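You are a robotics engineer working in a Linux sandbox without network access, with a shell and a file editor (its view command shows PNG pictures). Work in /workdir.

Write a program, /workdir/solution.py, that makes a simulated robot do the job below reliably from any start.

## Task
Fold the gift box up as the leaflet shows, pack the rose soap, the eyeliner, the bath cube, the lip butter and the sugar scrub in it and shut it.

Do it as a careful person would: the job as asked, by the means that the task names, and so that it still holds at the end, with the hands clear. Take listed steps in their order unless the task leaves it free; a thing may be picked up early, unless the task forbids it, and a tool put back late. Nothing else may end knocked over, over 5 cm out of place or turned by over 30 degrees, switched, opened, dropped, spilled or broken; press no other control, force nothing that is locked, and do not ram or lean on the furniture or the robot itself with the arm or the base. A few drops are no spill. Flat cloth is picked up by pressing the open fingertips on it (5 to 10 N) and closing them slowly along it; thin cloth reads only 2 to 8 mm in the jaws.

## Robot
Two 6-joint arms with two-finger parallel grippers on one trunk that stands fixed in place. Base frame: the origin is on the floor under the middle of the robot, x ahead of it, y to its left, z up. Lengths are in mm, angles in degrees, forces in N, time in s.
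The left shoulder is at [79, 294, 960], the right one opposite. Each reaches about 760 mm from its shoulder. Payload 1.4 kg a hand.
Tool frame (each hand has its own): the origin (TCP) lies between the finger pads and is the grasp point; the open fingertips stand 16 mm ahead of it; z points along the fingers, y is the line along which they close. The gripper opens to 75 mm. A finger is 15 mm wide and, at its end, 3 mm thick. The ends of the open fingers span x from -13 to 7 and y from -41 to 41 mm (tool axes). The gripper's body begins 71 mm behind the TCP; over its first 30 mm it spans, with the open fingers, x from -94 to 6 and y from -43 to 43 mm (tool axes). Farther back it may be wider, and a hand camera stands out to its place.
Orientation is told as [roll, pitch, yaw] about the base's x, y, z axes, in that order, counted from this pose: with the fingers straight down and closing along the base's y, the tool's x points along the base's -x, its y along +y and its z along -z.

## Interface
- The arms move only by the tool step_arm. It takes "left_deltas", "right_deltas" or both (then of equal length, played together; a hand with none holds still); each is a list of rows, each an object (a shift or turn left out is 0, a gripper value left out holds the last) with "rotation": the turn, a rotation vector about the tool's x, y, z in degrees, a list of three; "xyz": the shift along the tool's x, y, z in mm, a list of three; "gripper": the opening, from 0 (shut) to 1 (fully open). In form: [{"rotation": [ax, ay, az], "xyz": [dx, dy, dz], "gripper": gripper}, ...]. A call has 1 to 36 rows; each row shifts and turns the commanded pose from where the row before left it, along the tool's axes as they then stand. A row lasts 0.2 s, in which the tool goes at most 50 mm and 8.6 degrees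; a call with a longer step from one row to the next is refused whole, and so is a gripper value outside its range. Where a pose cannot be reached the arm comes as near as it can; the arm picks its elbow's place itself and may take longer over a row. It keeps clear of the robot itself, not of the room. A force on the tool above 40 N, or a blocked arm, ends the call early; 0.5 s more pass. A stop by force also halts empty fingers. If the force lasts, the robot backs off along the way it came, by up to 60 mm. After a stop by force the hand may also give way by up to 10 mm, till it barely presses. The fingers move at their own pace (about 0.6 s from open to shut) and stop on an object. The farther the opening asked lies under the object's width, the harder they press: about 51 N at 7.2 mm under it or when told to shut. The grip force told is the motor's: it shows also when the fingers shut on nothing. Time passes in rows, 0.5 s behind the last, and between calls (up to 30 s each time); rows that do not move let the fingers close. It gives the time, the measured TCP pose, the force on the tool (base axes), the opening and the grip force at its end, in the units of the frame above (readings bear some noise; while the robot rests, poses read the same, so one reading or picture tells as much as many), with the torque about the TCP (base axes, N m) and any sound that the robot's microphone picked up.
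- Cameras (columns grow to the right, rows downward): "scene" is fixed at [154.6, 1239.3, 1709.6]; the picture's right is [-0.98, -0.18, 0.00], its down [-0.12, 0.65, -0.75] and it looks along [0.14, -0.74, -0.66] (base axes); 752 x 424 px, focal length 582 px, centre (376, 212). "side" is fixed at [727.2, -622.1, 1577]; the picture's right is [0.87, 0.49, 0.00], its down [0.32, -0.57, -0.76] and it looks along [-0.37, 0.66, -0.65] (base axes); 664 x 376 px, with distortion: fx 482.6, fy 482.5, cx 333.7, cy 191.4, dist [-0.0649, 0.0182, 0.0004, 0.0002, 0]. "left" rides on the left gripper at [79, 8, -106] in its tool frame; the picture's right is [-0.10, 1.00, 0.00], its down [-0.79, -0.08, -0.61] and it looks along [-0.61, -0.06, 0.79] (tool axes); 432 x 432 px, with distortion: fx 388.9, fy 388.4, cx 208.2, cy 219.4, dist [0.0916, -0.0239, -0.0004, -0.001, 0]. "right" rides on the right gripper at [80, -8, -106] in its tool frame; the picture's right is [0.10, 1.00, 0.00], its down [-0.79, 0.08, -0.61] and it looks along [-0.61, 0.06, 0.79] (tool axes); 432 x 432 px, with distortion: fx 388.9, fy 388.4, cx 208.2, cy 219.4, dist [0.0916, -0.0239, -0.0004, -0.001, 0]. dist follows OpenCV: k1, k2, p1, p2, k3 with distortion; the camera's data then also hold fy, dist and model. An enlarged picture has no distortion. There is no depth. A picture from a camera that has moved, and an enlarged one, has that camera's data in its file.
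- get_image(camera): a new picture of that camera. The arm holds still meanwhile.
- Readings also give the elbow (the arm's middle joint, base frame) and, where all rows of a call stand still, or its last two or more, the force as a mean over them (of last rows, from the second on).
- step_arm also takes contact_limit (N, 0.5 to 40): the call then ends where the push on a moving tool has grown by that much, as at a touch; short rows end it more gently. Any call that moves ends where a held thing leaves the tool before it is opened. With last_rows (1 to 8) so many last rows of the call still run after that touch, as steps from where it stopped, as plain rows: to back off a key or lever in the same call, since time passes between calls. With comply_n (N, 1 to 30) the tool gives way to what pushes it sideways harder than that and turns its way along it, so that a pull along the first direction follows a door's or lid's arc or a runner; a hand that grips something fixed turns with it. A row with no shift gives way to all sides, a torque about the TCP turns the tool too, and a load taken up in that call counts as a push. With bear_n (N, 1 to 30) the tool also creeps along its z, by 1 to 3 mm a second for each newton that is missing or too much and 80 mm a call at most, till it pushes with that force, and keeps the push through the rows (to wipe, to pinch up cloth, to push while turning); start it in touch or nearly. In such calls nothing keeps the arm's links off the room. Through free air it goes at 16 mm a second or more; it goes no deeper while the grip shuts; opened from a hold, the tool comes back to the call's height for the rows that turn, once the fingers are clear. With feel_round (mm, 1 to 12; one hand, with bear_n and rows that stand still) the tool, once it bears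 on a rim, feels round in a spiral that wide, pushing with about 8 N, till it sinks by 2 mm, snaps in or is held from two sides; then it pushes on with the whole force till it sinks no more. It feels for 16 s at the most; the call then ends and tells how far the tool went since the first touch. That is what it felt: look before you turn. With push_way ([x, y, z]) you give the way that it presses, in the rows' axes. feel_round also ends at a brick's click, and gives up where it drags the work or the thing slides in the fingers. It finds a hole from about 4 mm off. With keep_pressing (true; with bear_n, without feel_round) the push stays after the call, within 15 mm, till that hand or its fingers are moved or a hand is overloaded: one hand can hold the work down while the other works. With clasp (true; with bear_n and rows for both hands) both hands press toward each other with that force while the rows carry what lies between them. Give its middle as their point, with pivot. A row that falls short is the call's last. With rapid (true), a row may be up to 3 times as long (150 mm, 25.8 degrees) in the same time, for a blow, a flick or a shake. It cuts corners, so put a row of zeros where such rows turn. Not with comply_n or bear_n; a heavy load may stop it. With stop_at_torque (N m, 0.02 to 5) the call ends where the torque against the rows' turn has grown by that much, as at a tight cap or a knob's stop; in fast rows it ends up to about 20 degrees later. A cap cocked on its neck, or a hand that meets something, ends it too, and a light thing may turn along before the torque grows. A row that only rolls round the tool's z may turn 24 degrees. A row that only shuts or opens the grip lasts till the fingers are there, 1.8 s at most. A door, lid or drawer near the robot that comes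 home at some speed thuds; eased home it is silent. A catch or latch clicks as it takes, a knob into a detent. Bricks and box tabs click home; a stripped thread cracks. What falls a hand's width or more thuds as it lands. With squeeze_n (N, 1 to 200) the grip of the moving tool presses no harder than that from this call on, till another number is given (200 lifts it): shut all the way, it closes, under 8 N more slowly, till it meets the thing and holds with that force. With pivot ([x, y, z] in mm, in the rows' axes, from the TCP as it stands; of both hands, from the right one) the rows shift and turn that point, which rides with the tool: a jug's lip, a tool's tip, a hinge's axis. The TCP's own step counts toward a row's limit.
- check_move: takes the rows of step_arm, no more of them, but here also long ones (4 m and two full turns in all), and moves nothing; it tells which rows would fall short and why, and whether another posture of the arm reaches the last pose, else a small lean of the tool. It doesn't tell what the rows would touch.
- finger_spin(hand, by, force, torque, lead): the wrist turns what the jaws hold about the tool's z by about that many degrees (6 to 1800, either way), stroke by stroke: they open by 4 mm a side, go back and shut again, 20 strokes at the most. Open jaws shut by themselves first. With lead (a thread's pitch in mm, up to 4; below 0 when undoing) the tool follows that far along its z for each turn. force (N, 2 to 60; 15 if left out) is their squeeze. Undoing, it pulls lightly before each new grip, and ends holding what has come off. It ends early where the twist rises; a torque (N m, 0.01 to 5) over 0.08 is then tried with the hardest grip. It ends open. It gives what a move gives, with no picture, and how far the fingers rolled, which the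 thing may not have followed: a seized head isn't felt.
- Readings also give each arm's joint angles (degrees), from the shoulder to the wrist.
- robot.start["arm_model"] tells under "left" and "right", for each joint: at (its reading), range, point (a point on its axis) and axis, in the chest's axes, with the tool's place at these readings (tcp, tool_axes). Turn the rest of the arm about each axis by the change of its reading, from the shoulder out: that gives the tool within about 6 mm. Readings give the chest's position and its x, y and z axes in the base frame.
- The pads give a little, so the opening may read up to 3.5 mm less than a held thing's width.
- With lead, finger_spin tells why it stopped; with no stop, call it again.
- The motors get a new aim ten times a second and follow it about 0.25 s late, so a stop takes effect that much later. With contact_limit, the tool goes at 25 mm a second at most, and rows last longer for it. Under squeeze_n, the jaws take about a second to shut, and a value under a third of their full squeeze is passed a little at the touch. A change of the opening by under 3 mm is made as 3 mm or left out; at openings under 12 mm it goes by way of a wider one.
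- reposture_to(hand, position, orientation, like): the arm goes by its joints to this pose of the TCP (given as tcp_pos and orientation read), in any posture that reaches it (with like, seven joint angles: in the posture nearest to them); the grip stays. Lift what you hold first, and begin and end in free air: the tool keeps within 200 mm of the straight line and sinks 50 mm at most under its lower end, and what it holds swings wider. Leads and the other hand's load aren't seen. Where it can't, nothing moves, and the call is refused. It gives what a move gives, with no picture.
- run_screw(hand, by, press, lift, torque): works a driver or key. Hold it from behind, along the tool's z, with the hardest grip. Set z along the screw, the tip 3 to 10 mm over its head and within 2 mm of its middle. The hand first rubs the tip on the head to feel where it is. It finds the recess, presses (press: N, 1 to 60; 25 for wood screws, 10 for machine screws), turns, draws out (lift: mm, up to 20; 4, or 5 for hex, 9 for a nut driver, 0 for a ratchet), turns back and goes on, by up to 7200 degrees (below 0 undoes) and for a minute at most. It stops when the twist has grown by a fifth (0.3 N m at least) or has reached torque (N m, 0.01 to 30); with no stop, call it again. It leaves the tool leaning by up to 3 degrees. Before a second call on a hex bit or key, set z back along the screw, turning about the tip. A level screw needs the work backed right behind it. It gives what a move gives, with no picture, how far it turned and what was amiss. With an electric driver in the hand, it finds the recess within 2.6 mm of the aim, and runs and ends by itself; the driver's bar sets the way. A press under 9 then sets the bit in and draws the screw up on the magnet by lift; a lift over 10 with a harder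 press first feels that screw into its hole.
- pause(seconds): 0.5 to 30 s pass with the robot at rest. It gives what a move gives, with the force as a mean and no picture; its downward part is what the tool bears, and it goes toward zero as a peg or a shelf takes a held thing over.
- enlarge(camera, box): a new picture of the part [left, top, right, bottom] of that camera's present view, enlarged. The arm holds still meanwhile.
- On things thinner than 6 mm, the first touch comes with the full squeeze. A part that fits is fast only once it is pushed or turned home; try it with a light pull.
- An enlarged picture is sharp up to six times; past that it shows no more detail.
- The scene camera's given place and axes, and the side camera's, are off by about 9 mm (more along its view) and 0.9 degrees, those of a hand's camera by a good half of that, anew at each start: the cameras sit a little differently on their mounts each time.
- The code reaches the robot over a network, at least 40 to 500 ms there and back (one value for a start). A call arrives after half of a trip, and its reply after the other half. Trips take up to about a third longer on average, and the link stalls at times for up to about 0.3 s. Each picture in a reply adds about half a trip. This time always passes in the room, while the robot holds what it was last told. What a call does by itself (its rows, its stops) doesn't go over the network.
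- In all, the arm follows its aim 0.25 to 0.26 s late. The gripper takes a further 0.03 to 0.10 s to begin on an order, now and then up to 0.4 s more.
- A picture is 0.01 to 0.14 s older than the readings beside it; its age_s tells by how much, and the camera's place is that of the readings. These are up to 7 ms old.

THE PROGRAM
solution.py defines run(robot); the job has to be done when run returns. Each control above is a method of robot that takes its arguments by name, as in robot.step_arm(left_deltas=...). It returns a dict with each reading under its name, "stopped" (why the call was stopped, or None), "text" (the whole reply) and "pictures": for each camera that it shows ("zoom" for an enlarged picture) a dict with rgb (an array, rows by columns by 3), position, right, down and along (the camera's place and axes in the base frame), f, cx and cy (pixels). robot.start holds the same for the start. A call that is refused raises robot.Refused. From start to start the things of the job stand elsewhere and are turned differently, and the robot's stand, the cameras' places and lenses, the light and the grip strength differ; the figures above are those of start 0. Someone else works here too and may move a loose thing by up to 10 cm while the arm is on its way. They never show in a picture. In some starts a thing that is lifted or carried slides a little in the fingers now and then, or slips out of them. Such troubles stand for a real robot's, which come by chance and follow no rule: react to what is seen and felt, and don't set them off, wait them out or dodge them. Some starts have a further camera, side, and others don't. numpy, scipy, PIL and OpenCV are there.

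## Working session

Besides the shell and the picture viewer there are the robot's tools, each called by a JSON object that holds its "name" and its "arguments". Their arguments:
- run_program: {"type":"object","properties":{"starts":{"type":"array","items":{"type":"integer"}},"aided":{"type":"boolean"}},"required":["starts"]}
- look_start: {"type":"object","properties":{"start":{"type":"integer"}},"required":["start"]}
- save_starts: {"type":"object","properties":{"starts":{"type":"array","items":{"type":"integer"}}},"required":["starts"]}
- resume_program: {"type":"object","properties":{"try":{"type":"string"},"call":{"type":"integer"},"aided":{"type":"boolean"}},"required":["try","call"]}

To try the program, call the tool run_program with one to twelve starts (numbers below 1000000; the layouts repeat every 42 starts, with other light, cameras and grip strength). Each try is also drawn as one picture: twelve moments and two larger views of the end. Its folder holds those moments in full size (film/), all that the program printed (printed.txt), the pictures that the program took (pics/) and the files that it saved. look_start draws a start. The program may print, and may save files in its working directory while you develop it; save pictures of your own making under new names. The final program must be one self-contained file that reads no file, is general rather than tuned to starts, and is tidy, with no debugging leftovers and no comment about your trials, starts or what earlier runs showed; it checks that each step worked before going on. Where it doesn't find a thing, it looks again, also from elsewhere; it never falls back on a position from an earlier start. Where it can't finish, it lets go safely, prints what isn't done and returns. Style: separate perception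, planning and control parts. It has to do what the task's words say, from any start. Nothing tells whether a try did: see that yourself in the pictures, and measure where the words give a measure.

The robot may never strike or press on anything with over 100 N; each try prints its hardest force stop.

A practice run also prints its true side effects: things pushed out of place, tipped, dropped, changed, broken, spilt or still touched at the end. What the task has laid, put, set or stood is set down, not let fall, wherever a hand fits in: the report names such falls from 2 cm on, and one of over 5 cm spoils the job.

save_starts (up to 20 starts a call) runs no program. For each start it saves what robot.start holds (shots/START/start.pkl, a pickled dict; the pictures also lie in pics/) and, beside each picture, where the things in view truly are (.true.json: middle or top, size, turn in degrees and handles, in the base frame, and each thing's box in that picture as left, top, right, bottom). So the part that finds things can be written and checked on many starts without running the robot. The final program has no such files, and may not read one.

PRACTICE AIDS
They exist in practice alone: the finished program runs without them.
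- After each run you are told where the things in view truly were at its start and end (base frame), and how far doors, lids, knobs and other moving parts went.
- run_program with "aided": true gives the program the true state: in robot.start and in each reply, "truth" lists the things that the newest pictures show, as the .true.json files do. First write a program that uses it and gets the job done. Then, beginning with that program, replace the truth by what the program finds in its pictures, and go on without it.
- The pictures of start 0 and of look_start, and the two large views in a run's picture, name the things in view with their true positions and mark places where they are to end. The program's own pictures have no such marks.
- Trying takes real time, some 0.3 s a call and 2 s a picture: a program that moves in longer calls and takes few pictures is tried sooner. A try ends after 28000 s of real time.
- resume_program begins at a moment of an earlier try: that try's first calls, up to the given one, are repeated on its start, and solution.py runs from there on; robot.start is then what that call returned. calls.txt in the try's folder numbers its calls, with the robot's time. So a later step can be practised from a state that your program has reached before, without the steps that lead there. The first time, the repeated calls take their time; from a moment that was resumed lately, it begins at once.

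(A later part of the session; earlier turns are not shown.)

```bash
cd /workdir && cat src/m_job.py
```

```text
# ======================================================================================
# Control: looking and moving about
# ======================================================================================

FAINT_SIGHT, PLAIN_SIGHT = 0.45, 0.72


def moves_of(plan, work):
    if not plan.moves:
        raise Trouble(f"the hands find no room to {work}")
    return plan.moves


class Worker:
    """Keeps the picture of the table up to date, and brings the hands to where they work."""

    def __init__(self, robot):
        self.belief = Belief()
        self.hands = Hands(robot, self.belief)
        self.gifts, self.leaflet, self.table = all_gifts(), None, None
        self.calibrated, self.busy, self.random = set(), set(), np.random.default_rng(0)

    @property
    def box(self):
        return self.belief.box

    @property
    def idle(self):
        return [side for side in SIGN if side not in self.busy]

    @property
    def world(self):
        return World(self.box, self.leaflet, [gift for gift in self.gifts if gift.place is not None],
                     {side: self.belief.model(side) for side in SIGN}, {side: self.hands.posture(side) for side in SIGN},
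                     dict(self.hands.jaws), {side: 0 if side in self.calibrated else 20 for side in SIGN})

    def travel(self, side, posture, opening):
        for _ in range(3):
            path = self.world.route(side, posture, max(opening, self.hands.jaws[side]))
            if path and self.hands.travel(side, path, opening):
                return
            if not path and posture is not PARKED and OTHER[side] in self.idle:
                self.park(OTHER[side])
        raise Trouble(f"the {side} arm finds no free way")

    def park(self, side):
        self.travel(side, PARKED, self.hands.jaws[side])

    def make_way(self, side, steps):
        """Park the other arm if it is idle and near some steps of this one."""
        world, other = self.world, OTHER[side]
        spheres = world.models[other].spheres(world.postures[other], JAWS)
        if other in self.idle and (between_arms(world.spheres(side, steps), spheres) - RADII).min() < 15:
            self.park(other)

    def go(self, side, step):
        self.make_way(side, [step])
        self.travel(side, self.belief.model(side).posture(step.pose, exact=True), step.opening)

    def approach(self, move):
        self.make_way(move.side, move.key_steps())
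        self.go(move.side, move.hover)
        self.busy.add(move.side)

    def begin(self, move):
        self.approach(move)
        self.hands.settle(move.side, move.hover, 2.0)
        if not self.hands.move(move.side, move.steps[0]):
            raise Trouble(f"the {move.side} hand met something")

    def work(self, ways, **options):
        if not self.hands.insist(ways, **options):
            raise Trouble(f"the {' and '.join(ways)} hand was stopped")

    def let_go(self, side, gap=0.0, way=UP * HOVER):
        """Stop pressing, open the jaws by a gap, and draw the hand back."""
        step = self.hands.step(side)
        if gap:
            step = replace(step, opening=min(self.hands.width(side) + gap, JAWS))
        self.hands.insist({side: [step, step, step] + step.line(step.shifted(way), 4)}, squeeze_n=200)
        self.busy.discard(side)

    def release(self):
        """Let go with each hand that is at work."""
        for side in sorted(self.busy):
            holding = self.hands.width(side) > self.hands.jaws[side] + 1.5
            self.let_go(side, 25 * holding, HOVER * unit(UP - self.hands.pose(side).axes[:, 2]))

    def withdraw(self):
        for side in SIGN:
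            self.park(side)

    def look(self, name, reach=0.0):
        """Fit the box to a new picture; gives how well it fits."""
        frame = None if name in SIGN else self.belief.camera(self.hands.samples[name]).frame(self.box.corners(), 25 + reach / 2)
        return self.belief.update(self.hands.picture(name, frame), reach)

    def look_well(self, sides, distances, reach=0.0):
        """Look at the box from where one of some hands learns most."""
        world, best = self.world, (-np.inf, None, None)
        for side in sides:
            for posture in lookouts(world, side, self.box.corners(), distances, self.random):
                gain = self.belief.promise(self.hands.samples[side].moved({**world.postures, side: posture}))
                best = max(best, (gain - 0.02 * world.effort(side, posture), side, posture), key=lambda option: option[0])
        if best[1] is None:
            return 0.0
        self.travel(*best[1:], JAWS)
        return self.look(best[1], reach)

    def inspect(self, reach=0.0):
        """Look at the box till its place and its creases are known. Creases that weren't worked on may stay hidden."""
        belief = self.belief
        worked = belief.doubts()[3:] > 3
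        self.look("scene", reach)
        for attempt in range(8):
            if self.look_well(self.idle, (220, 380), reach) < GOOD_FIT:
                if attempt % 2:
                    reach = 110.0
                    belief.expect_place(self.box.place, 30, 10)
                    self.look("scene", reach)
            elif belief.doubts()[:3].max() < 2 and (belief.doubts()[3:] * (worked | (attempt < 3))).max() < min(3 + attempt, DOUBT):
                return belief.drop_doubts()
        raise Trouble("the box can't be made out")

    def find_box(self):
        """Find the blank and the leaflet, and learn how the arms and cameras truly stand."""
        scene = self.hands.picture("scene")
        self.belief.mask(scene)
        self.leaflet = find_leaflet(scene, self.belief.camera(scene))[0]
        for name in ("scene", "left", "right"):
            view = scene if name == "scene" else self.hands.picture(name)
            if self.belief.find_blank(view) > 0.1 and self.belief.update(view) > GOOD_FIT:
                break
        else:
            raise Trouble("the blank can't be seen")
        for side in SIGN:
            if sum(self.look_well([side], (190, 330)) > GOOD_FIT for _ in range(5)) < 3:
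                raise Trouble(f"the {side} camera can't make the blank out")
            self.calibrated.add(side)
            self.park(side)
        self.look("scene")
        later = self.hands.picture("scene")
        self.belief.mask(later)
        self.leaflet = max((find_leaflet(view, self.belief.camera(view)) for view in (scene, later)), key=lambda found: found[1])[0]


# ======================================================================================
# Control: the gifts
# ======================================================================================

class Carrier(Worker):
    """Finds the gifts and carries them."""

    def sight(self, gift, view):
        self.belief.mask(view)
        return find_gift(view, self.belief.camera(view), gift, self.world)

    def spot(self, gift, view):
        """Take a gift's place from a picture if it plainly shows there."""
        score, place, level = self.sight(gift, view)
        if score > PLAIN_SIGHT:
            gift.found(place, level)
        return score > PLAIN_SIGHT

    def look_down(self, point):
        """A picture of a point from as steeply above as a hand can take it, or None."""
        world, options = self.world, []
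        for side in self.idle:
            for posture in lookouts(world, side, [point], (210, 300), self.random):
                eye = world.models[side].pose(posture).at(LENS[side])
                if world.box.crossings(eye, point + grid((0, 0, 0), (25, 25, 0), (25, 25, 1))).min() > 0:
                    options.append((unit(eye - point)[2] - 0.002 * world.effort(side, posture), side, posture))
        if not options:
            return None
        _, side, posture = max(options, key=lambda option: option[0])
        self.travel(side, posture, JAWS)
        return self.hands.picture(side)

    def seek(self, gift):
        """Find a gift with a hand's camera: where the scene camera shows it, where it last lay, then all around.

        What shows off the point looked at is looked at once more, from another side.
        """
        score, hint, _ = self.sight(gift, self.hands.picture("scene"))
        likely = [place for place in (hint if score > FAINT_SIGHT else None, gift.place) if place is not None]
        around = grid((440, -60, 0), (190, 280, 0), (127, 140, 1))
        around = around[np.argsort(np.linalg.norm(around - flat((likely or [self.box.at(0, -300)])[-1]), axis=1))]
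        for point in likely + list(around):
            for _ in range(2):
                view = self.look_down(flat(point, TABLE_Z + 22))
                score, place, level = self.sight(gift, view) if view else (0, None, None)
                if score < FAINT_SIGHT:
                    break
                if score > PLAIN_SIGHT and np.linalg.norm((place - point)[:2]) < 30:
                    return gift.found(place, level)
                point = place
        raise Trouble(f"the {gift.name} can't be found")

    def find_gifts(self):
        """Find the gifts that aren't packed; the black one last, as the others may be taken for it."""
        for gift in sorted(self.gifts, key=lambda gift: gift.hues is None):
            if gift.level == TABLE_Z:
                self.seek(gift)
        self.table = self.table or Table(self.box, self.leaflet, self.gifts)

    def recover(self):
        """See how things stand after a step has gone wrong."""
        self.withdraw()
        if self.table:
            self.belief.expect()
            self.inspect()
            with contextlib.suppress(Trouble):
                self.find_gifts()

    def reach_for(self, gift, goals, level):
        """Bring a hand over a gift, following it if it has been moved; gives the plan to carry it from there."""
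        for _ in range(6):
            plan = plan_carry(self.world, gift, goals, level)
            if plan is None:
                raise Trouble(f"the hands find no way to carry the {gift.name}")
            grip, before = plan[0], gift.place
            self.make_way(grip.side, plan[2])
            self.go(grip.side, grip.lookout)
            seen = self.spot(gift, self.hands.picture(grip.side))
            if not seen:
                self.seek(gift)
            if np.abs(gift.place - before).max() < 10 and (plan := best_carry(self.world, [(0, grip)], goals, level)):
                if not seen:
                    self.make_way(grip.side, plan[2])
                    self.go(grip.side, grip.lookout)
                return plan
        raise Trouble(f"the {gift.name} doesn't stay in its place")

    def carry(self, gift, goals, level):
        """Take a gift to one of some places, or back if the way is barred; set it down, and see where it lies."""
        grip, place, steps = self.reach_for(gift, goals, level)
        side, hands, around = grip.side, self.hands, grip.around(9)
        shut = replace(around, opening=0)
        self.busy.add(side)
        hands.move(side, around.shifted(UP * 24))
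        hands.settle(side, around.shifted(UP * 24))
        gift.set_down = False
        if hands.move(side, around, 8) and hands.follow({side: [shut] * 2}, squeeze_n=14) and hands.width(side) > 10:
            if not hands.insist({side: steps[:-1]}):
                steps, place, level = steps[hands.progress::-1] + [shut], grip.place, gift.level
                hands.insist({side: steps[:-1]})
            if hands.width(side) > 10:
                hands.touch(side, steps[-1])
                gift.place, gift.level, gift.set_down = place, level, True
        self.let_go(side, 9)
        hands.move(side, replace(grip, skew=0).lookout)
        if not self.spot(gift, hands.picture(side)):
            self.seek(gift)

    def clear(self, boxes, spheres):
        """Set the gifts aside that lie in the way of some work; gives those that have to stay."""
        for _ in range(2 * len(self.gifts)):
            errand = next_aside(self.world, self.table, in_the_way(self.gifts, boxes, spheres), boxes, spheres)
            if not errand:
                break
            self.carry(*errand)
        return in_the_way(self.gifts, boxes, spheres)

    def pack(self):
        """Lay each gift on its bed, where it is clear of the lid's flaps."""
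        carries = dict.fromkeys(self.gifts, 0)
        while errand := next_to_pack(self.world, self.table, [gift for gift, count in carries.items()
                                                              if count < 6 and not bedded(self.box, gift, 9 + 3 * count)]):
            carries[errand[0]] += 1
            self.carry(*errand)
        for gift in self.gifts:
            if gift.level == TABLE_Z:
                raise Trouble(f"the {gift.name} can't be laid in the box")


# ======================================================================================
# Control: the box
# ======================================================================================

class Folder(Carrier):
    """Folds the box and shuts it."""

    def arrange(self, planner, work):
        """Move the box, and the gifts in its way, till a planner finds good moves for some work; gives these."""
        fixed = []
        for attempt in range(6):
            world = self.world
            place, plan = best_place(world, self.table, planner, fixed)
            if place is None or attempt > 1 + len(fixed):
                crowded = planner(world)
                if crowded.moves and (attempt > 1 or crowded.cost < plan.cost + 8):
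                    return crowded.moves
            spheres = [centres for move in moves_of(plan, work) for centres in world.spheres(move.side, move.key_steps())]
            staying = self.clear([self.box] if place is None else slide(self.box, place), spheres)
            if set(staying) - set(fixed):
                fixed = [gift for gift in self.gifts if gift in fixed + staying]
            elif place is not None:
                self.slide(*moves_of(plan_slide(self.world, place), "slide the box"))
        raise Trouble(f"the hands find no room to {work}")

    def slide(self, move):
        side, steps = move.side, move.steps
        if steps[0].force.any():
            self.approach(move)
            rise = UP * self.hands.touch(side, steps[0].pressing(NO_FORCE))
            steps = [step.shifted(rise) for step in [steps[0].pressing(steps[0].force * UP)] * 2 + steps]
        else:
            self.begin(move)
            steps = [replace(steps[0], opening=0)] * 2 + steps[1:]
        self.work({side: steps}, squeeze_n=15)
        self.let_go(side, 26)
        self.belief.expect_place(move.boxes[-1].place, 15, 5)
        self.belief.expect()
        self.inspect()

    def hold(self, hold):
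        side, step = hold.side, hold.steps[0]
        self.approach(hold)
        free = step.pressing(NO_FORCE)
        rise = UP * self.hands.touch(side, free)
        self.work({side: free.shifted(rise).line(step.shifted(rise), 4)[1:]})

    def stroke(self, flap, work):
        """Make one stroke at a flap, staying at its peak so that the crease sets, and see what it has done."""
        hands = self.hands
        stroke, = self.arrange(lambda world: plan_stroke(world, flap), work)
        side = stroke.side
        self.approach(stroke)
        self.look(side)
        stroke = stroke.renewed(self.box)
        stroke = replace(stroke, hinge=stroke.hinge + UP * hands.touch(side, stroke.start))
        if hands.insist({side: stroke.press() + stroke.steps()}, squeeze_n=stroke.squeeze):
            hands.wait(stroke.seconds)
            hands.insist({side: stroke.release()}, squeeze_n=200)
        else:
            here = hands.step(side)
            opened = replace(here, opening=JAWS).shifted(UP * ((JAWS - here.opening) / 2 * abs(here.pose.axes[2, 1]) + 5))
            hands.insist({side: here.line(opened, 5) + opened.line(replace(stroke.hover, opening=JAWS), 6)}, squeeze_n=200)
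        self.busy.discard(side)
        self.belief.expect({flap.creases[-1]: stroke.outcome})
        self.inspect()
        return stroke

    def fold(self, name, goal, least):
        """Bend a flap till it rests at its goal, or till more strokes would gain nothing."""
        flap, full_strokes = FLAPS[name], 0
        for _ in range(12):
            if flap.angle(self.box) >= (goal if full_strokes < 3 else least):
                return
            full_strokes += self.stroke(flap, f"fold the {name} up").peak == flap.peak
        if flap.angle(self.box) < least:
            raise Trouble(f"the {name} doesn't stay up")

    def fold_sides(self):
        for name in sorted(SIDES, key=lambda name: plan_stroke(self.world, FLAPS[name]).cost):
            self.fold(name, 82, 76)

    def fold_ears(self):
        """Fold the four ears in. The inner wall's edge is eased off the table first, as there is no room for that later."""
        if max(self.box[ear] for ear in EARS[2:]) < 20:
            self.fold("inner", 14, 10)
        for ear in EARS:
            for attempt in itertools.count():
                if self.box[ear] > 72 - 4 * attempt:
                    break
                if attempt == 4:
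                    raise Trouble(f"the {ear} doesn't stay in")
                self.push_ear(ear)

    def push_ear(self, ear):
        hold, push = self.arrange(lambda world: plan_ear(world, ear), f"fold the {ear} in")
        wall = PANELS[ear].parent
        self.hold(hold)
        self.begin(push)
        self.belief.expect({ear: (85, 20), wall: (self.box[wall] - 4, 3.5)})
        self.work({push.side: push.steps})
        self.hands.wait(2)
        self.work({push.side: [step.pressing(NO_FORCE) for step in push.steps[-2:-7:-1]]})
        self.let_go(push.side)
        self.let_go(hold.side)
        self.inspect()

    def roll_front(self):
        """Fold the front wall up and roll it over the ears till its tabs sit in the floor's slots."""
        for attempt in itertools.count():
            if self.box["front"] > 82 and self.box["top"] + self.box["inner"] > 168:
                return
            if attempt == 3:
                raise Trouble("the front wall's tabs don't take")
            for name in SIDES:
                if self.box[name] < 82:
                    self.stroke(replace(FLAPS[name], peak=95), f"set the {name} upright")
            hold, roll = self.arrange(plan_roll, "roll the front wall")
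            self.hold(hold)
            self.begin(roll)
            self.belief.expect({name: (angle, 3) for name, angle in zip(FRONT_WALL + SIDES, ROLL[-1][:3] + (88,) * 4)})
            locked = False
            try:
                for first, second in zip(roll.steps, roll.steps[1:]):
                    self.work({roll.side: first.line(second, 4)}, squeeze_n=30)
                self.let_go(hold.side)
                locked = self.lock(roll.side, hold.side)
            finally:
                angles = ((90, 2), (90, 2), (90, 2)) if locked else ((55, 20), (30, 5), (68, 20))
                self.belief.expect(dict(zip(FRONT_WALL, angles)))
            self.let_go(roll.side, 30 if locked else 52)
            self.inspect()

    def lock(self, pinching, pressing):
        """Press the rolled wall's top down, easing and renewing the pinch on it, till the tabs click."""
        hands, clicks = self.hands, self.hands.clicks
        self.look(pressing)
        press, = moves_of(plan_one(self.world, ridge_presses(self.box, pressing)), "press the front wall home")
        self.approach(press)
        ridge = press.steps[0].shifted(UP * hands.touch(pressing, press.steps[0]))
        for force in (12, 22, 29, 35, 35, 37):
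            if hands.clicks > clicks + 1:
                break
            hands.follow({pressing: [ridge.pressing(-force * UP)] * 4})
            if force > 20:
                hands.grip(pinching, 13, squeeze_n=200)
                hands.grip(pinching, 0)
        self.let_go(pressing)
        return hands.clicks > clicks

    def fold_lid_flaps(self):
        for name in WINGS:
            self.fold(name, 83, 79)
        self.fold("tuck", 52, 42)

    def raise_back(self):
        """Lift the lid off the table by its tuck, then push the back wall upright."""
        for attempt in itertools.count():
            box = self.box
            if box["back"] > 37 - 2 * attempt:
                return
            if attempt == 5:
                raise Trouble("the back wall doesn't stay up")
            if swing(box) < 14:
                self.bend(*self.arrange(plan_lift, "lift the lid"), {"back": (20, 8), "lid": (4, 8), "tuck": (box["tuck"] - 3, 4)})
            else:
                self.bend(*self.arrange(plan_back, "push the back wall up"), {"back": (42, 8), "lid": (box["lid"] + 4, 10)})

    def bend(self, hold, move, outcome):
        self.hold(hold)
        self.begin(move)
        self.belief.expect(outcome)
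        self.work({move.side: move.steps[:move.peak]}, squeeze_n=15)
        self.hands.wait(4)
        self.work({move.side: move.steps[move.peak:]})
        self.let_go(move.side, move.hover.opening, -60 * move.steps[-1].pose.axes[:, 2])
        self.let_go(hold.side)
        self.inspect()

    def shut(self):
        """Push the lid over and down while the other hand holds the box and guides the tuck in; see that it stays."""
        for attempt in itertools.count():
            if swing(self.box) > 176:
                return
            if attempt == 3:
                raise Trouble("the lid doesn't stay shut")
            guide, push = self.arrange(plan_shut, "shut the lid")
            self.begin(guide)
            self.begin(push)
            self.belief.expect({"back": (55, 20), "lid": (40, 30), "tuck": (self.box["tuck"], 20)})
            for i in range(0, len(push.steps), 5):
                self.work({move.side: move.steps[i:i + 5] for move in (guide, push)})
            self.hands.wait(4)
            self.belief.expect({name: (90, 2) for name in ("back", "lid", "tuck") + WINGS})
            self.release()
            self.withdraw()
            self.hands.wait(30)
            self.inspect()


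# ======================================================================================
# Control: the job
# ======================================================================================

def run(robot):
    folder = Folder(robot)
    tasks = [("find the box", folder.find_box), ("find the gifts", folder.find_gifts), ("fold the sides up", folder.fold_sides),
             ("fold the ears in", folder.fold_ears), ("roll the front wall", folder.roll_front),
             ("fold the lid's flaps", folder.fold_lid_flaps), ("fold the back wall up", folder.raise_back),
             ("pack the gifts", folder.pack), ("shut the lid", folder.shut), ("draw the hands back", folder.withdraw)]
    for done, (_, task) in enumerate(tasks):
        for attempt in range(4):
            try:
                if attempt:
                    folder.recover()
                task()
                break
            except (Trouble, robot.Refused) as trouble:
                reason = trouble
                folder.release()
        else:
            print(f"Not done: {', '.join(name for name, _ in tasks[done:])}. Reason: {reason}.")
            return
    print("The box is folded, packed and shut.")
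```

```bash
cd /workdir && cat src/j_lid.py
```

```text
# ======================================================================================
# Planning: the lid
# ======================================================================================

LID_LENGTH, TUCK_LENGTH = 162.9, 44.9
LID_CREASE, RIDGE = np.array([86.5, 54.5]), np.array([-78.0, 56.0])  # v and height; the ridge is the front wall's inner edge
HOOKED = 14.0
TUCKED, SHUT = 169.0, 182.0


def swung(box, angle):
    """The box with the lid swung up from the table: first the back wall rises, then the lid bends. At 180 it is level."""
    back = min(angle - box["lid"], 90)
    return box.bent({"back": back, "lid": angle - back})


def swing(box):
    return box["back"] + box["lid"]


def lid_lifts(box, side, peak=62):
    """Ways to take the lid by its tuck, lift it off the table with the back wall, and let it down till it rests."""
    angles = np.r_[np.linspace(box["back"], peak, 14), np.linspace(peak, rest_angle(peak), 6)[1:]]
    boxes = [box.bent({"back": angle, "tuck": min(box["tuck"], max(110 - angle, box["tuck"] - 20))}) for angle in angles]
    moves = []
    for u, lean, flip in itertools.product((0, -35, 35), (0, 15, -15, 30, -30), (1, -1)):
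        steps = [Step(Pose(b.on("tuck", u, 302.4 + 20) + b.rotations[INDEX["lid"], :, 1] * b["back"] / 30,
                           hand_axes(box.axes[:, 1], swing(b) + b["tuck"] - 90, lean, flip)), 0) for b in boxes]
        opened = replace(steps[0], opening=24)
        moves.append(Move(side, Step(opened.pose.backed(50), 24), [opened, steps[0]] + steps, ("tuck",),
                          0.1 * abs(u) + 0.4 * abs(lean), boxes[:1] * 2 + boxes, 16))
    return moves


def lid_push(box, axes, u, reach, moment=CREASE):
    """The step at which the shut fingers bear on the outside of the lid, `reach` from its crease."""
    toward = box.rotations[INDEX["lid"], :, 2]
    lead = max(finger_lead(axes, toward, LID_LENGTH - reach), 0)
    return fingertip_at(box.on("lid", u, 139.5 + reach, -CARD / 2 - lead), axes, toward, moment / reach)


def behind_lid(box, step):
    """The step from which fingers come under the lid, clear of its end."""
    _, v, _ = box.local(box.on("lid", 0, 302.4) - step.pose.point + box.at(0, 0))
    return step.pressing(NO_FORCE).shifted((max(v, 0) + 25) * box.axes[:, 1] + 15 * UP)


def back_pushes(box, side):
    """Ways to push the back wall upright.

    A push on the lid may bend the lid's crease instead. So the fingers only lift the lid out of their way,
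    run down it, and push on the wall itself.
    """
    moves = []
    for slant, u, lean, flip in itertools.product((60, 53, 46), (0, 30, -30), (0, 15, -15), (1, -1)):
        axes, steep = hand_axes(box.axes[:, 1], -slant, lean, flip), max(126 - slant + box["lid"] / 4, swing(box))
        keys = np.r_[np.linspace((max(swing(box) - 8, 7), 130), (steep, 130), 12), np.linspace((steep, 130), (steep, 50), 6)[1:]]
        boxes = [swung(box, angle) for angle, _ in keys]
        steps = [lid_push(b, axes, u, reach, CREASE / 2) for b, (_, reach) in zip(boxes, keys)]
        steps += steps[-1].line(Step(Pose(box.at(u, 137, 22), axes), 0), 5)
        walls = [box.bent({"back": angle}) for angle in np.linspace(36, 90, 8)]
        steps += [fingertip_at(b.on("back", u, 86.5 + 36, -CARD / 2), axes, b.rotations[INDEX["back"], :, 2], b["back"] / 18) for b in walls]
        boxes += boxes[-1:] * 5 + walls
        hover, peak = behind_lid(box, steps[0]), len(steps)
        steps += steps[-1].pressing(NO_FORCE).line(Step(Pose(box.at(u, 220, 45), axes), 0), 10)
        boxes[len(keys):] = walls[-1:] * (len(steps) - len(keys))
        moves.append(Move(side, hover, steps, ("back", "lid", "tuck"), 0.8 * (60 - slant) + 0.1 * abs(u) + 0.3 * abs(lean), boxes, peak))
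    return moves


def astride(box, u, slant, lean, flip, slack=1.5):
    """The step at which the jaws stand astride the front wall, with the inner finger hooked over its ridge."""
    opening = (10 + HOOKED * sind(slant) + slack) / cosd(slant)
    pad = [0, flip * (opening - slack) / 2, -HOOKED]
    return Step(Pose.placing(pad, box.at(u, *RIDGE), hand_axes(box.axes[:, 1], slant, lean, flip)), opening)


def on_finger(box, slant, depth):
    """The box with the tuck's end on the back of the hooked finger, or just before it, at a depth behind the finger's end."""
    along, across = depth - HOOKED, np.interp(depth, (0, 32, 80), (2.5, 7.5, 22))
    ahead = LID_CREASE[0] - RIDGE[0] + along * sind(slant) - across * cosd(slant)
    up = RIDGE[1] - LID_CREASE[1] + along * cosd(slant) + across * sind(slant)
    cosine = (ahead**2 + up**2 - LID_LENGTH**2 - TUCK_LENGTH**2) / (2 * LID_LENGTH * TUCK_LENGTH)
    tuck = max(np.degrees(np.arccos(min(cosine, 1))), box["tuck"])
    slope = bearing((ahead, up)) + bearing((LID_LENGTH + TUCK_LENGTH * cosd(tuck), TUCK_LENGTH * sind(tuck)))
    return box.bent({"back": 90, "lid": 90 - slope, "tuck": tuck})


def shutting(box):
    """Rows of the box's state, the slant of the hooked finger and how far it is drawn out, and the lid's resistance.

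    The lid comes over till the tuck's end is at the hooked finger. That finger rights itself, which bends the tuck,
    and then guides it into the box like a shoehorn.
    """
    first = np.interp(box["tuck"], (30, 60), (55, 41))
    bending = [(on_finger(box, slant, depth), slant, 0, 2) for slant, depth in np.linspace((first, 66), (16, 54), 9)]
    rows = [(swung(box, angle), first, 0, 1) for angle in np.linspace(swing(box) - 8, swing(bending[0][0]), 25)] + bending
    bent = bending[-1][0].bent({"lid": 0, "tuck": 100})
    rows += [(swung(bent, angle), 16, 0, 3.5) for angle in np.linspace(swing(bending[-1][0]), TUCKED, 11)[1:]]
    rows += [(swung(bent, TUCKED + drawn / 12), 16 + drawn / 3, drawn, 3.5) for drawn in (0, 5, 10, 16, 24, 36, 50)]
    return rows + [(swung(bent, angle), *rows[-1][1:]) for angle in np.linspace(swing(rows[-1][0]), SHUT, 7)[1:]]


def shoehorns(box, side):
    """Ways to hold the box by its front wall and to guide the tuck in."""
    rows, moves = shutting(box), []
    boxes = [row[0].bent({"tuck": 100}) for row in rows]
    for u, lean, flip in itertools.product((0, -20, 20), (0, 12, -12, 24, -24), (1, -1)):
        steps = [astride(box, u, slant, lean, flip, 1.5 + min(drawn, 10)).shifted(UP * drawn) for _, slant, drawn, _ in rows]
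        opened = astride(box, u, rows[0][1], lean, flip, 14)
        moves.append(Move(side, opened.shifted(UP * 55), [opened] + steps[1:], FRONT_WALL + ("tuck", "lid"),
                          0.1 * abs(u) + 0.5 * abs(lean), boxes))
    return moves


def lid_pushes(box, side):
    """Ways to push the lid over from behind and down."""
    rows, moves = shutting(box), []
    for u, yaw, slant in itertools.product((0, 30, -30), range(0, 360, 30), (38, 30, 46)):
        upright, steps = box.axes @ hand_axes(heading(yaw)), []
        for state, _, _, resistance in rows:
            axes = turn(-box.axes[:, 0] * np.interp(swing(state), (110, 150), (slant, 26))) @ upright
            steps.append(lid_push(state, axes, u, np.interp(swing(state), (65, 95), (130, 100)), resistance * CREASE))
        lead = finger_lead(steps[0].pose.axes, rows[0][0].rotations[INDEX["lid"], :, 2], 33)
        moves.append(Move(side, behind_lid(box, steps[0]), steps, ("lid", "tuck"),
                          0.1 * abs(u) + 0.3 * abs(slant - 38) + 0.5 * max(lead, 0), [row[0] for row in rows]))
    return moves


def plan_shut(world):
    return plan_pair(world, shoehorns(world.box, "right"), lid_pushes(world.box, "left"))


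def floor_holds(box):
    """Ways for the right hand to hold the floor down, clear of the rising lid."""
    spots = [("base", u, v, 0.1 * (v + 45) + 0.1 * abs(u)) for u in (0, -40, 40) for v in (-45, -20)]
    return [replace(hold, steps=2 * hold.steps, boxes=[box, swung(box, 92)]) for hold in holds_on(box, "right", spots, 20)]


def plan_back(world):
    return plan_pair(world, floor_holds(world.box), back_pushes(world.box, "left"))


def plan_lift(world):
    """The lid is lifted off the table where the back wall can then be raised, and the box be packed and shut."""
    box = world.box
    lifted, standing = (replace(world, box=swung(box, angle)) for angle in (20, 42))
    later = packing_cost(standing)
    for planner, state in ((plan_shut, standing), (plan_back, lifted)):
        if later == np.inf or (later := later + planner(state).cost) == np.inf:
            return Plan()
    plan = plan_pair(world, floor_holds(box), lid_lifts(box, "left"))
    return Plan(plan.cost + later, plan.moves)


# ======================================================================================
# Planning: the gifts
# ======================================================================================

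BEDS = {"rose soap": (-28, 36), "eyeliner": (0, -48), "bath cube": (34, 36), "lip butter": (-30, -11), "sugar scrub": (29, -10)}
LOW_CARRY, HIGH_CARRY = 30.0, 72.0
# Kinds of holds: their leans, skews and tilts, and whether they take the near end.
PLAIN = (0, 15, -15, 30, -30, 42, -45), (0,), (0,), (False,)
AWKWARD = range(-45, 46, 9), (0, 10, -10, 20, -20, 32, -32), (0, 14, -14), (False,)
REMOTE = (36, 42, 46, -36, -42, -46), *AWKWARD[1:3], (True,)


@dataclass(frozen=True, eq=False)
class Grip:
    """A hand's hold on a gift: the bearing of the jaws in the gift's axes, and the hand's lean and tilt.

    Jaws that come askew turn the gift as they close. A gift at the end of the arm's reach is taken by its `near_end`.
    """
    side: str
    gift: Gift
    across: float
    lean: float
    skew: float
    tilt: float
    near_end: bool

    @property
    def width(self):
        return self.gift.size[0 if self.across % 180 == 0 else 1]

    @property
    def offset(self):
        return self.near_end * (4 if self.gift.round else (sum(self.gift.size[:2]) - self.width) * 0.4)

    @property
    def place(self):
        return self.gift.place + [0, 0, self.skew]

    def step(self, place, level, opening=0.0):
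        """Where the hand is when the gift lies at a place."""
        across = heading(place[2] + self.across)
        height = 4 + 6 * cosd(self.lean) + 7 * abs(sind(self.lean)) + self.width / 2 * abs(sind(self.tilt))
        point = flat(place, level + height) + np.sign(self.lean) * self.offset * cross(UP, across)
        return Step(Pose.placing([0, 0, -6], point, hand_axes(across, self.tilt, self.lean)), opening)

    def around(self, gap):
        width = self.width if self.gift.round else (self.width + 20 * abs(sind(self.skew))) / cosd(self.skew)
        return self.step(self.place, self.gift.level, min(width + 2 * gap, JAWS))

    @property
    def lookout(self):
        """The step at which the open hand points at the gift from above the box's walls."""
        pose = self.around(0).pose
        return Step(pose.backed(-45 / pose.axes[2, 2]).shifted(UP * 12), JAWS)


def grips(world, gift, kind=PLAIN):
    """The holds of a kind that can be taken on a gift where it lies, each with its cost."""
    found = []
    bearings = range(0, 360, 30) if gift.round else (90, 270, 0, 180) if gift.size[0] < 62 else (90, 270)
    for side, *choice in itertools.product(SIGN, bearings, *kind):
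        grip = Grip(side, gift, *choice)
        if abs(grip.skew) > (10 if gift.round else 72 - grip.width):
            continue
        step = grip.around(9)
        room = world.without(gift).alone(side).room(side, [step, step.shifted(UP * 35), grip.lookout], ("base",))
        if room > 0:
            cost = 0.5 * (abs(grip.lean) + grip.width + grip.offset - min(room, 10)) + abs(grip.skew) + 2 * abs(grip.tilt)
            found.append((cost + 0.03 * world.effort(side, world.posture(side, step)), grip))
    return sorted(found, key=lambda pair: pair[0])


def carry_way(world, grip, place, level):
    """Steps that take a gift low over the table, and over the wall of the box where they must, to a place; or None."""
    gift, box, radius = grip.gift, world.box, grip.gift.radius
    start, goal = np.r_[grip.place, gift.level], np.r_[place, level]
    middle = (start + goal)[:2] / 2
    for via in (middle, box.at(0, -160)[:2], middle - [80, 0], middle - [160, 60]):
        legs = np.linalg.norm([via - start[:2], goal[:2] - via], axis=1)
        count = int(max(legs.sum() / 18, abs(goal[2] - start[2]) / 7)) + 3
        way = np.linspace(start, goal, count)
        for axis in (0, 1):
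            way[:, axis] = np.interp(np.linspace(0, legs.sum(), count), (0, legs[0], legs.sum()), (start[axis], via[axis], goal[axis]))
        centres = np.c_[way[:, :2], np.full(count, TABLE_Z + LOW_CARRY + 10)]
        way[:, 3] = TABLE_Z + np.interp(box.distances(centres).min(0) - radius, (30, 75), (HIGH_CARRY, LOW_CARRY))
        centres[:, 2] = way[:, 3] + radius
        if min(beyond_leaflet(centres - UP * radius, world.leaflet).min() - 15, box.distances(centres).min() - 4) < radius:
            continue
        way = np.r_[np.linspace(start, way[0], 4)[1:-1], way, np.linspace(way[-1], goal, 5)[1:]]
        steps = [grip.step(point[:3], point[3], grip.width) for point in way]
        if world.room(grip.side, steps[::-2], ("base",)) > 0:
            return [replace(step, opening=0) for step in steps]
    return None


def best_carry(world, holds, goals, level):
    """The best of some holds and the way on which it takes its gift to one of some places (x, y, yaw, cost), or None."""
    options = []
    for cost, grip in holds:
        free = world.without(grip.gift).alone(grip.side)
        for *place, extra in goals:
            for turned in wrap(place[2] - grip.place[2]) + np.array([0, -360, 360]):
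                if abs(turned) < 200:
                    options.append((cost + extra + 0.03 * abs(turned), grip, free, np.r_[place[:2], grip.place[2] + turned]))
    best, best_cost = None, np.inf
    for cost, grip, free, place in sorted(options, key=lambda option: option[0])[::len(options) // 15000 + 1]:
        if cost - 12 >= best_cost:
            break
        released = grip.step(place, level, grip.width + 8)
        room = free.room(grip.side, [released, released.shifted(UP * HOVER)], ("base",))
        if room > 0 and cost - 2 * min(room, 6) < best_cost and (steps := carry_way(free, grip, place, level)):
            best, best_cost = (grip, place, steps), cost - 2 * min(room, 6)
    return best


def plan_carry(world, gift, goals, level, kinds=(PLAIN, AWKWARD, REMOTE)):
    """The hold on a gift, the place it goes to and the steps that take it there; or None."""
    return next(filter(None, (best_carry(world, grips(world, gift, kind), goals, level) for kind in kinds)), None)


def beds(box, gift):
    """Places for a gift in the box, with their costs."""
    skews = {turned: 0 if gift.round else abs(wrap(turned, gift.period)) for turned in range(0, 360, 15)}
    return [(*box.at(*BEDS[gift.name])[:2], box.place[2] + turned, 0.4 * skew)
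            for turned, skew in skews.items() if (gift.size[0] - gift.size[1]) * sind(skew) < 11]


def bedded(box, gift, tolerance):
    return gift.set_down and np.linalg.norm(box.local(gift.middle)[:2] - BEDS[gift.name]) < tolerance


def packing_cost(world):
    """How far the right hand has to lean to reach the farthest bed."""
    gift = next(gift for gift in all_gifts() if BEDS[gift.name] == max(BEDS.values()))
    gift.found(np.array(beds(world.box, gift)[0][:3]) + [6, 6, 0], FLOOR_Z)
    holds = grips(world, gift, ((24, 33, 42, -24, -33, -42), (0, 30, -30), *PLAIN[2:]))
    return min((0.8 * (abs(grip.lean) - 24) for _, grip in holds if grip.side == "right"), default=np.inf)


# ======================================================================================
# Planning: where to work
# ======================================================================================

HOME = np.array([395.0, 135.0, 0.0])  # where both arms reach the box well
HANDY = np.array([420.0, -150.0])  # where the right arm can take any hold on a gift
SIDES = ("left side", "right side")
EARS = ("left back ear", "right back ear", "right front ear", "left front ear")
WINGS = ("left wing", "right wing")
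MOVING_COST = 14.0


class Table:
    """The part of the table's top that is known to be there: between the things on it, as it stands about square to the robot."""
    DIRECTIONS = np.array([heading(side + skew) for side in range(0, 360, 90) for skew in (-8, 0, 8)])

    def __init__(self, box, leaflet, gifts):
        points = np.vstack([box.corners(["base"]), box.at(0, 220), put(LEAFLET, leaflet), [gift.middle for gift in gifts]])
        self.reaches = (points @ self.DIRECTIONS.T).max(0)

    def beyond(self, points):
        return (points @ self.DIRECTIONS.T - self.reaches).max(-1)


def slide(box, place):
    """The box on its way to a place."""
    count = int(max(np.linalg.norm((place - box.place)[:2]) / 14, abs(place[2] - box.place[2]) / 3)) + 2
    return [box.moved(between) for between in np.linspace(box.place, place, count)]


def pulls(boxes, side):
    """Ways to slide the box by a side wall that stands."""
    moves = []
    for name, v, lean, flip in itertools.product(SIDES, (0, 35, -35), (0, 15, -15, 30, -30), (1, -1)):
        if boxes[0][name] > 60:
            sign = PANELS[name].outward[0]
            steps = [Step(Pose(box.on(name, sign * 104, v), hand_axes(sign * box.axes[:, 0], box[name] - 90, lean, flip)), 0) for box in boxes]
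            steps[0] = replace(steps[0], opening=30)
            moves.append(Move(side, steps[0].shifted(UP * 55), steps, (name,), 0.05 * abs(v - 20) + 0.3 * abs(lean), boxes))
    return moves


def drags(boxes, side):
    """Ways to slide the flat blank with the open fingertips; it follows best if they bear on its middle."""
    moves, lying = [], tuple(name for name in NAMES if boxes[0].corners([name])[:, 2].max() < FLOOR_Z + 2)
    for u, v, yaw, lean in itertools.product((0, -40, 40, -80), (60, 20, 110), range(0, 360, 30), (0, 15, -15, 30)):
        contact = np.array([7.0 * np.sign(lean), 0, 0])
        poses = [Pose.placing(contact, box.at(u, v, CARD), box.axes @ hand_axes(heading(yaw), 0, lean)) for box in boxes]
        pull = (poses[-1].point - poses[0].point) / max(np.linalg.norm(poses[-1].point - poses[0].point), 15)
        steps = [Step(pose, JAWS, 12 * (0.4 * pull - UP), contact) for pose in poses]
        moves.append(Move(side, Step(poses[0], JAWS).shifted(UP * HOVER), steps, lying, 0.2 * np.hypot(u, v - 60) + 0.4 * abs(lean), boxes))
    return moves


def plan_slide(world, place):
    boxes = slide(world.box, place)
    return plan_one(world.alone("left"), pulls(boxes, "left") or drags(boxes, "left"))


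def beyond_work(points, boxes, spheres=()):
    """Distance of sets of points to some states of the box, as seen from above, and to the spheres of arms at work."""
    listed = points.reshape(-1, 3)
    distances = [box.distances(listed * [1, 1, 0] + UP * (TABLE_Z + height)).min(0) for box in boxes for height in (2, 20)]
    for centres in spheres:
        low = centres[:, 2] - RADII < TABLE_Z + 70
        distances.append((spatial.distance.cdist(listed, centres[low]) - RADII[low]).min(1, initial=np.inf))
    return np.min(distances, 0).reshape(points.shape[:-1]).min(-1)


def in_the_way(gifts, boxes, spheres=()):
    return [gift for gift in gifts if gift.level == TABLE_Z and beyond_work(gift.top(gift.place), boxes, spheres) < 12]


def best_place(world, table, planner, fixed):
    """The place for the box at which some work is best done, if it is worth moving for, and the plan for that work there.

    Gifts other than the `fixed` ones count as a cost only, since they can be set aside.
    """
    box, bare = world.box, replace(world, gifts=fixed)
    chosen, best_plan = None, planner(bare)
    best_cost, hoped = best_plan.cost, 28.0
    places = grid(HOME, (100, 180, 20), (20, 45, 10))
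    extras = (MOVING_COST + (0 if max(box[name] for name in SIDES) > 60 else 25)
              + np.linalg.norm((places - HOME) * [0.12, 0.06, 0.35], axis=1))
    gap = min(beyond_leaflet(box.carry(EDGE_PANEL, EDGE_POINT), world.leaflet).min() - 2, 15)
    for extra, place in sorted(zip(extras, places), key=lambda pair: pair[0]):
        if extra + 0.8 * min(best_plan.cost, hoped) >= best_cost:
            break
        boxes = [box.moved(between) for between in np.linspace(box.place, place, 6)[1:]]
        overhang = table.beyond(boxes[-1].corners(["base"])).max()
        if (overhang > 60 or in_the_way(fixed, boxes)
                or min(beyond_leaflet(b.carry(EDGE_PANEL, EDGE_POINT), world.leaflet).min() for b in boxes) < gap):
            continue
        extra += 6 * len(in_the_way(world.gifts, boxes)) + max(overhang - 30, 0)
        plan, hoped = planner(replace(bare, box=boxes[-1])), hoped + 0.7
        if extra + plan.cost < best_cost:
            nearby = max(planner(replace(bare, box=box.moved(place + shift * X))).cost for shift in (-6, 6))
            cost = extra + plan.cost + np.clip(nearby - plan.cost, 0, 15)
            if cost < best_cost and plan_slide(bare, place).moves:
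                chosen, best_plan, best_cost = place, plan, cost
    return chosen, best_plan


def aside_places(world, table, gift, boxes, spheres):
    """Free places for a gift, with their costs: best is well clear of all later work, and easy to reach."""
    places = grid((440, -130, gift.place[2]), (240, 300, 0 if gift.round else gift.period / 3), (20, 20, gift.period / 3))
    reach = np.linalg.norm((places - SHOULDER["right"])[:, :2], axis=1)
    known = (table.beyond(places) < 12) & (reach < 650)
    places, reach = places[known], reach[known]
    tops = gift.top(places)
    gaps = np.min([other.distance(tops).min(1) for other in world.without(gift).gifts], 0)
    room = np.minimum(beyond_work(tops, boxes[::-3] + boxes[:1], spheres), beyond_leaflet(tops, world.leaflet).min(1) - 10)
    later = beyond_work(tops, [Box.blank(*HOME), Box.blank(*HOME - 60 * Y)])
    shortfalls = np.maximum([70 - later, 45 - gaps, 35 - room, reach - 520, 290 - places[:, 0], table.beyond(places) + 10], 0)
    costs = [0.3, 0.4, 0.6, 0.1, 0.3, 0.3] @ shortfalls + 0.03 * np.linalg.norm(places - gift.place, axis=1)
    free = [(*places[i], costs[i]) for i in np.argsort(costs) if room[i] > 19 and gaps[i] > 15]
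    return free[:60] + free[60::len(free) // 100 + 1]


def next_aside(world, table, gifts, boxes, spheres):
    """One of some gifts that can be set aside, or else a neighbour that hems one in, and the places for it; or None."""
    neighbours = [other for other in world.without(*gifts).gifts for gift in gifts
                  if gift.distance(other.middle) < 110 and len(grips(world.without(other), gift)) > 2 * len(grips(world, gift))]
    for gift in gifts + neighbours:
        places = [place for place in aside_places(world, table, gift, boxes, spheres) if np.linalg.norm(place[:2] - gift.place[:2]) > 15]
        if plan_carry(world, gift, places, TABLE_Z):
            return gift, places, TABLE_Z
    return None


def halts(world, table, gift):
    """Places from which a gift can be taken to its bed; failing those, places where it is easier to reach."""
    places = aside_places(world, table, gift, [world.box], ())
    yield [place for place in places[::2] if plan_carry(
        world.without(gift), replace(gift, place=np.array(place[:3])), beds(world.box, gift), FLOOR_Z, [PLAIN])]
    distances = np.linalg.norm([place[:2] - HANDY for place in [gift.place] + places], axis=1)
    yield [(*place[:3], distance / 2) for place, distance in zip(places, distances[1:]) if distance < distances[0] - 30]


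def next_to_pack(world, table, gifts):
    """Which of some gifts to carry next, where, and at what level: to its bed, or to where it can be gripped for that."""
    errands = itertools.chain(((gift, beds(world.box, gift), FLOOR_Z) for gift in gifts),
                              ((gift, places, TABLE_Z) for gift in gifts if gift.level == TABLE_Z for places in halts(world, table, gift)))
    rounds = zip(([PLAIN], [AWKWARD, REMOTE]), itertools.tee(errands))
    return next((errand for kinds, listed in rounds for errand in listed if plan_carry(world, *errand, kinds)), None)
```

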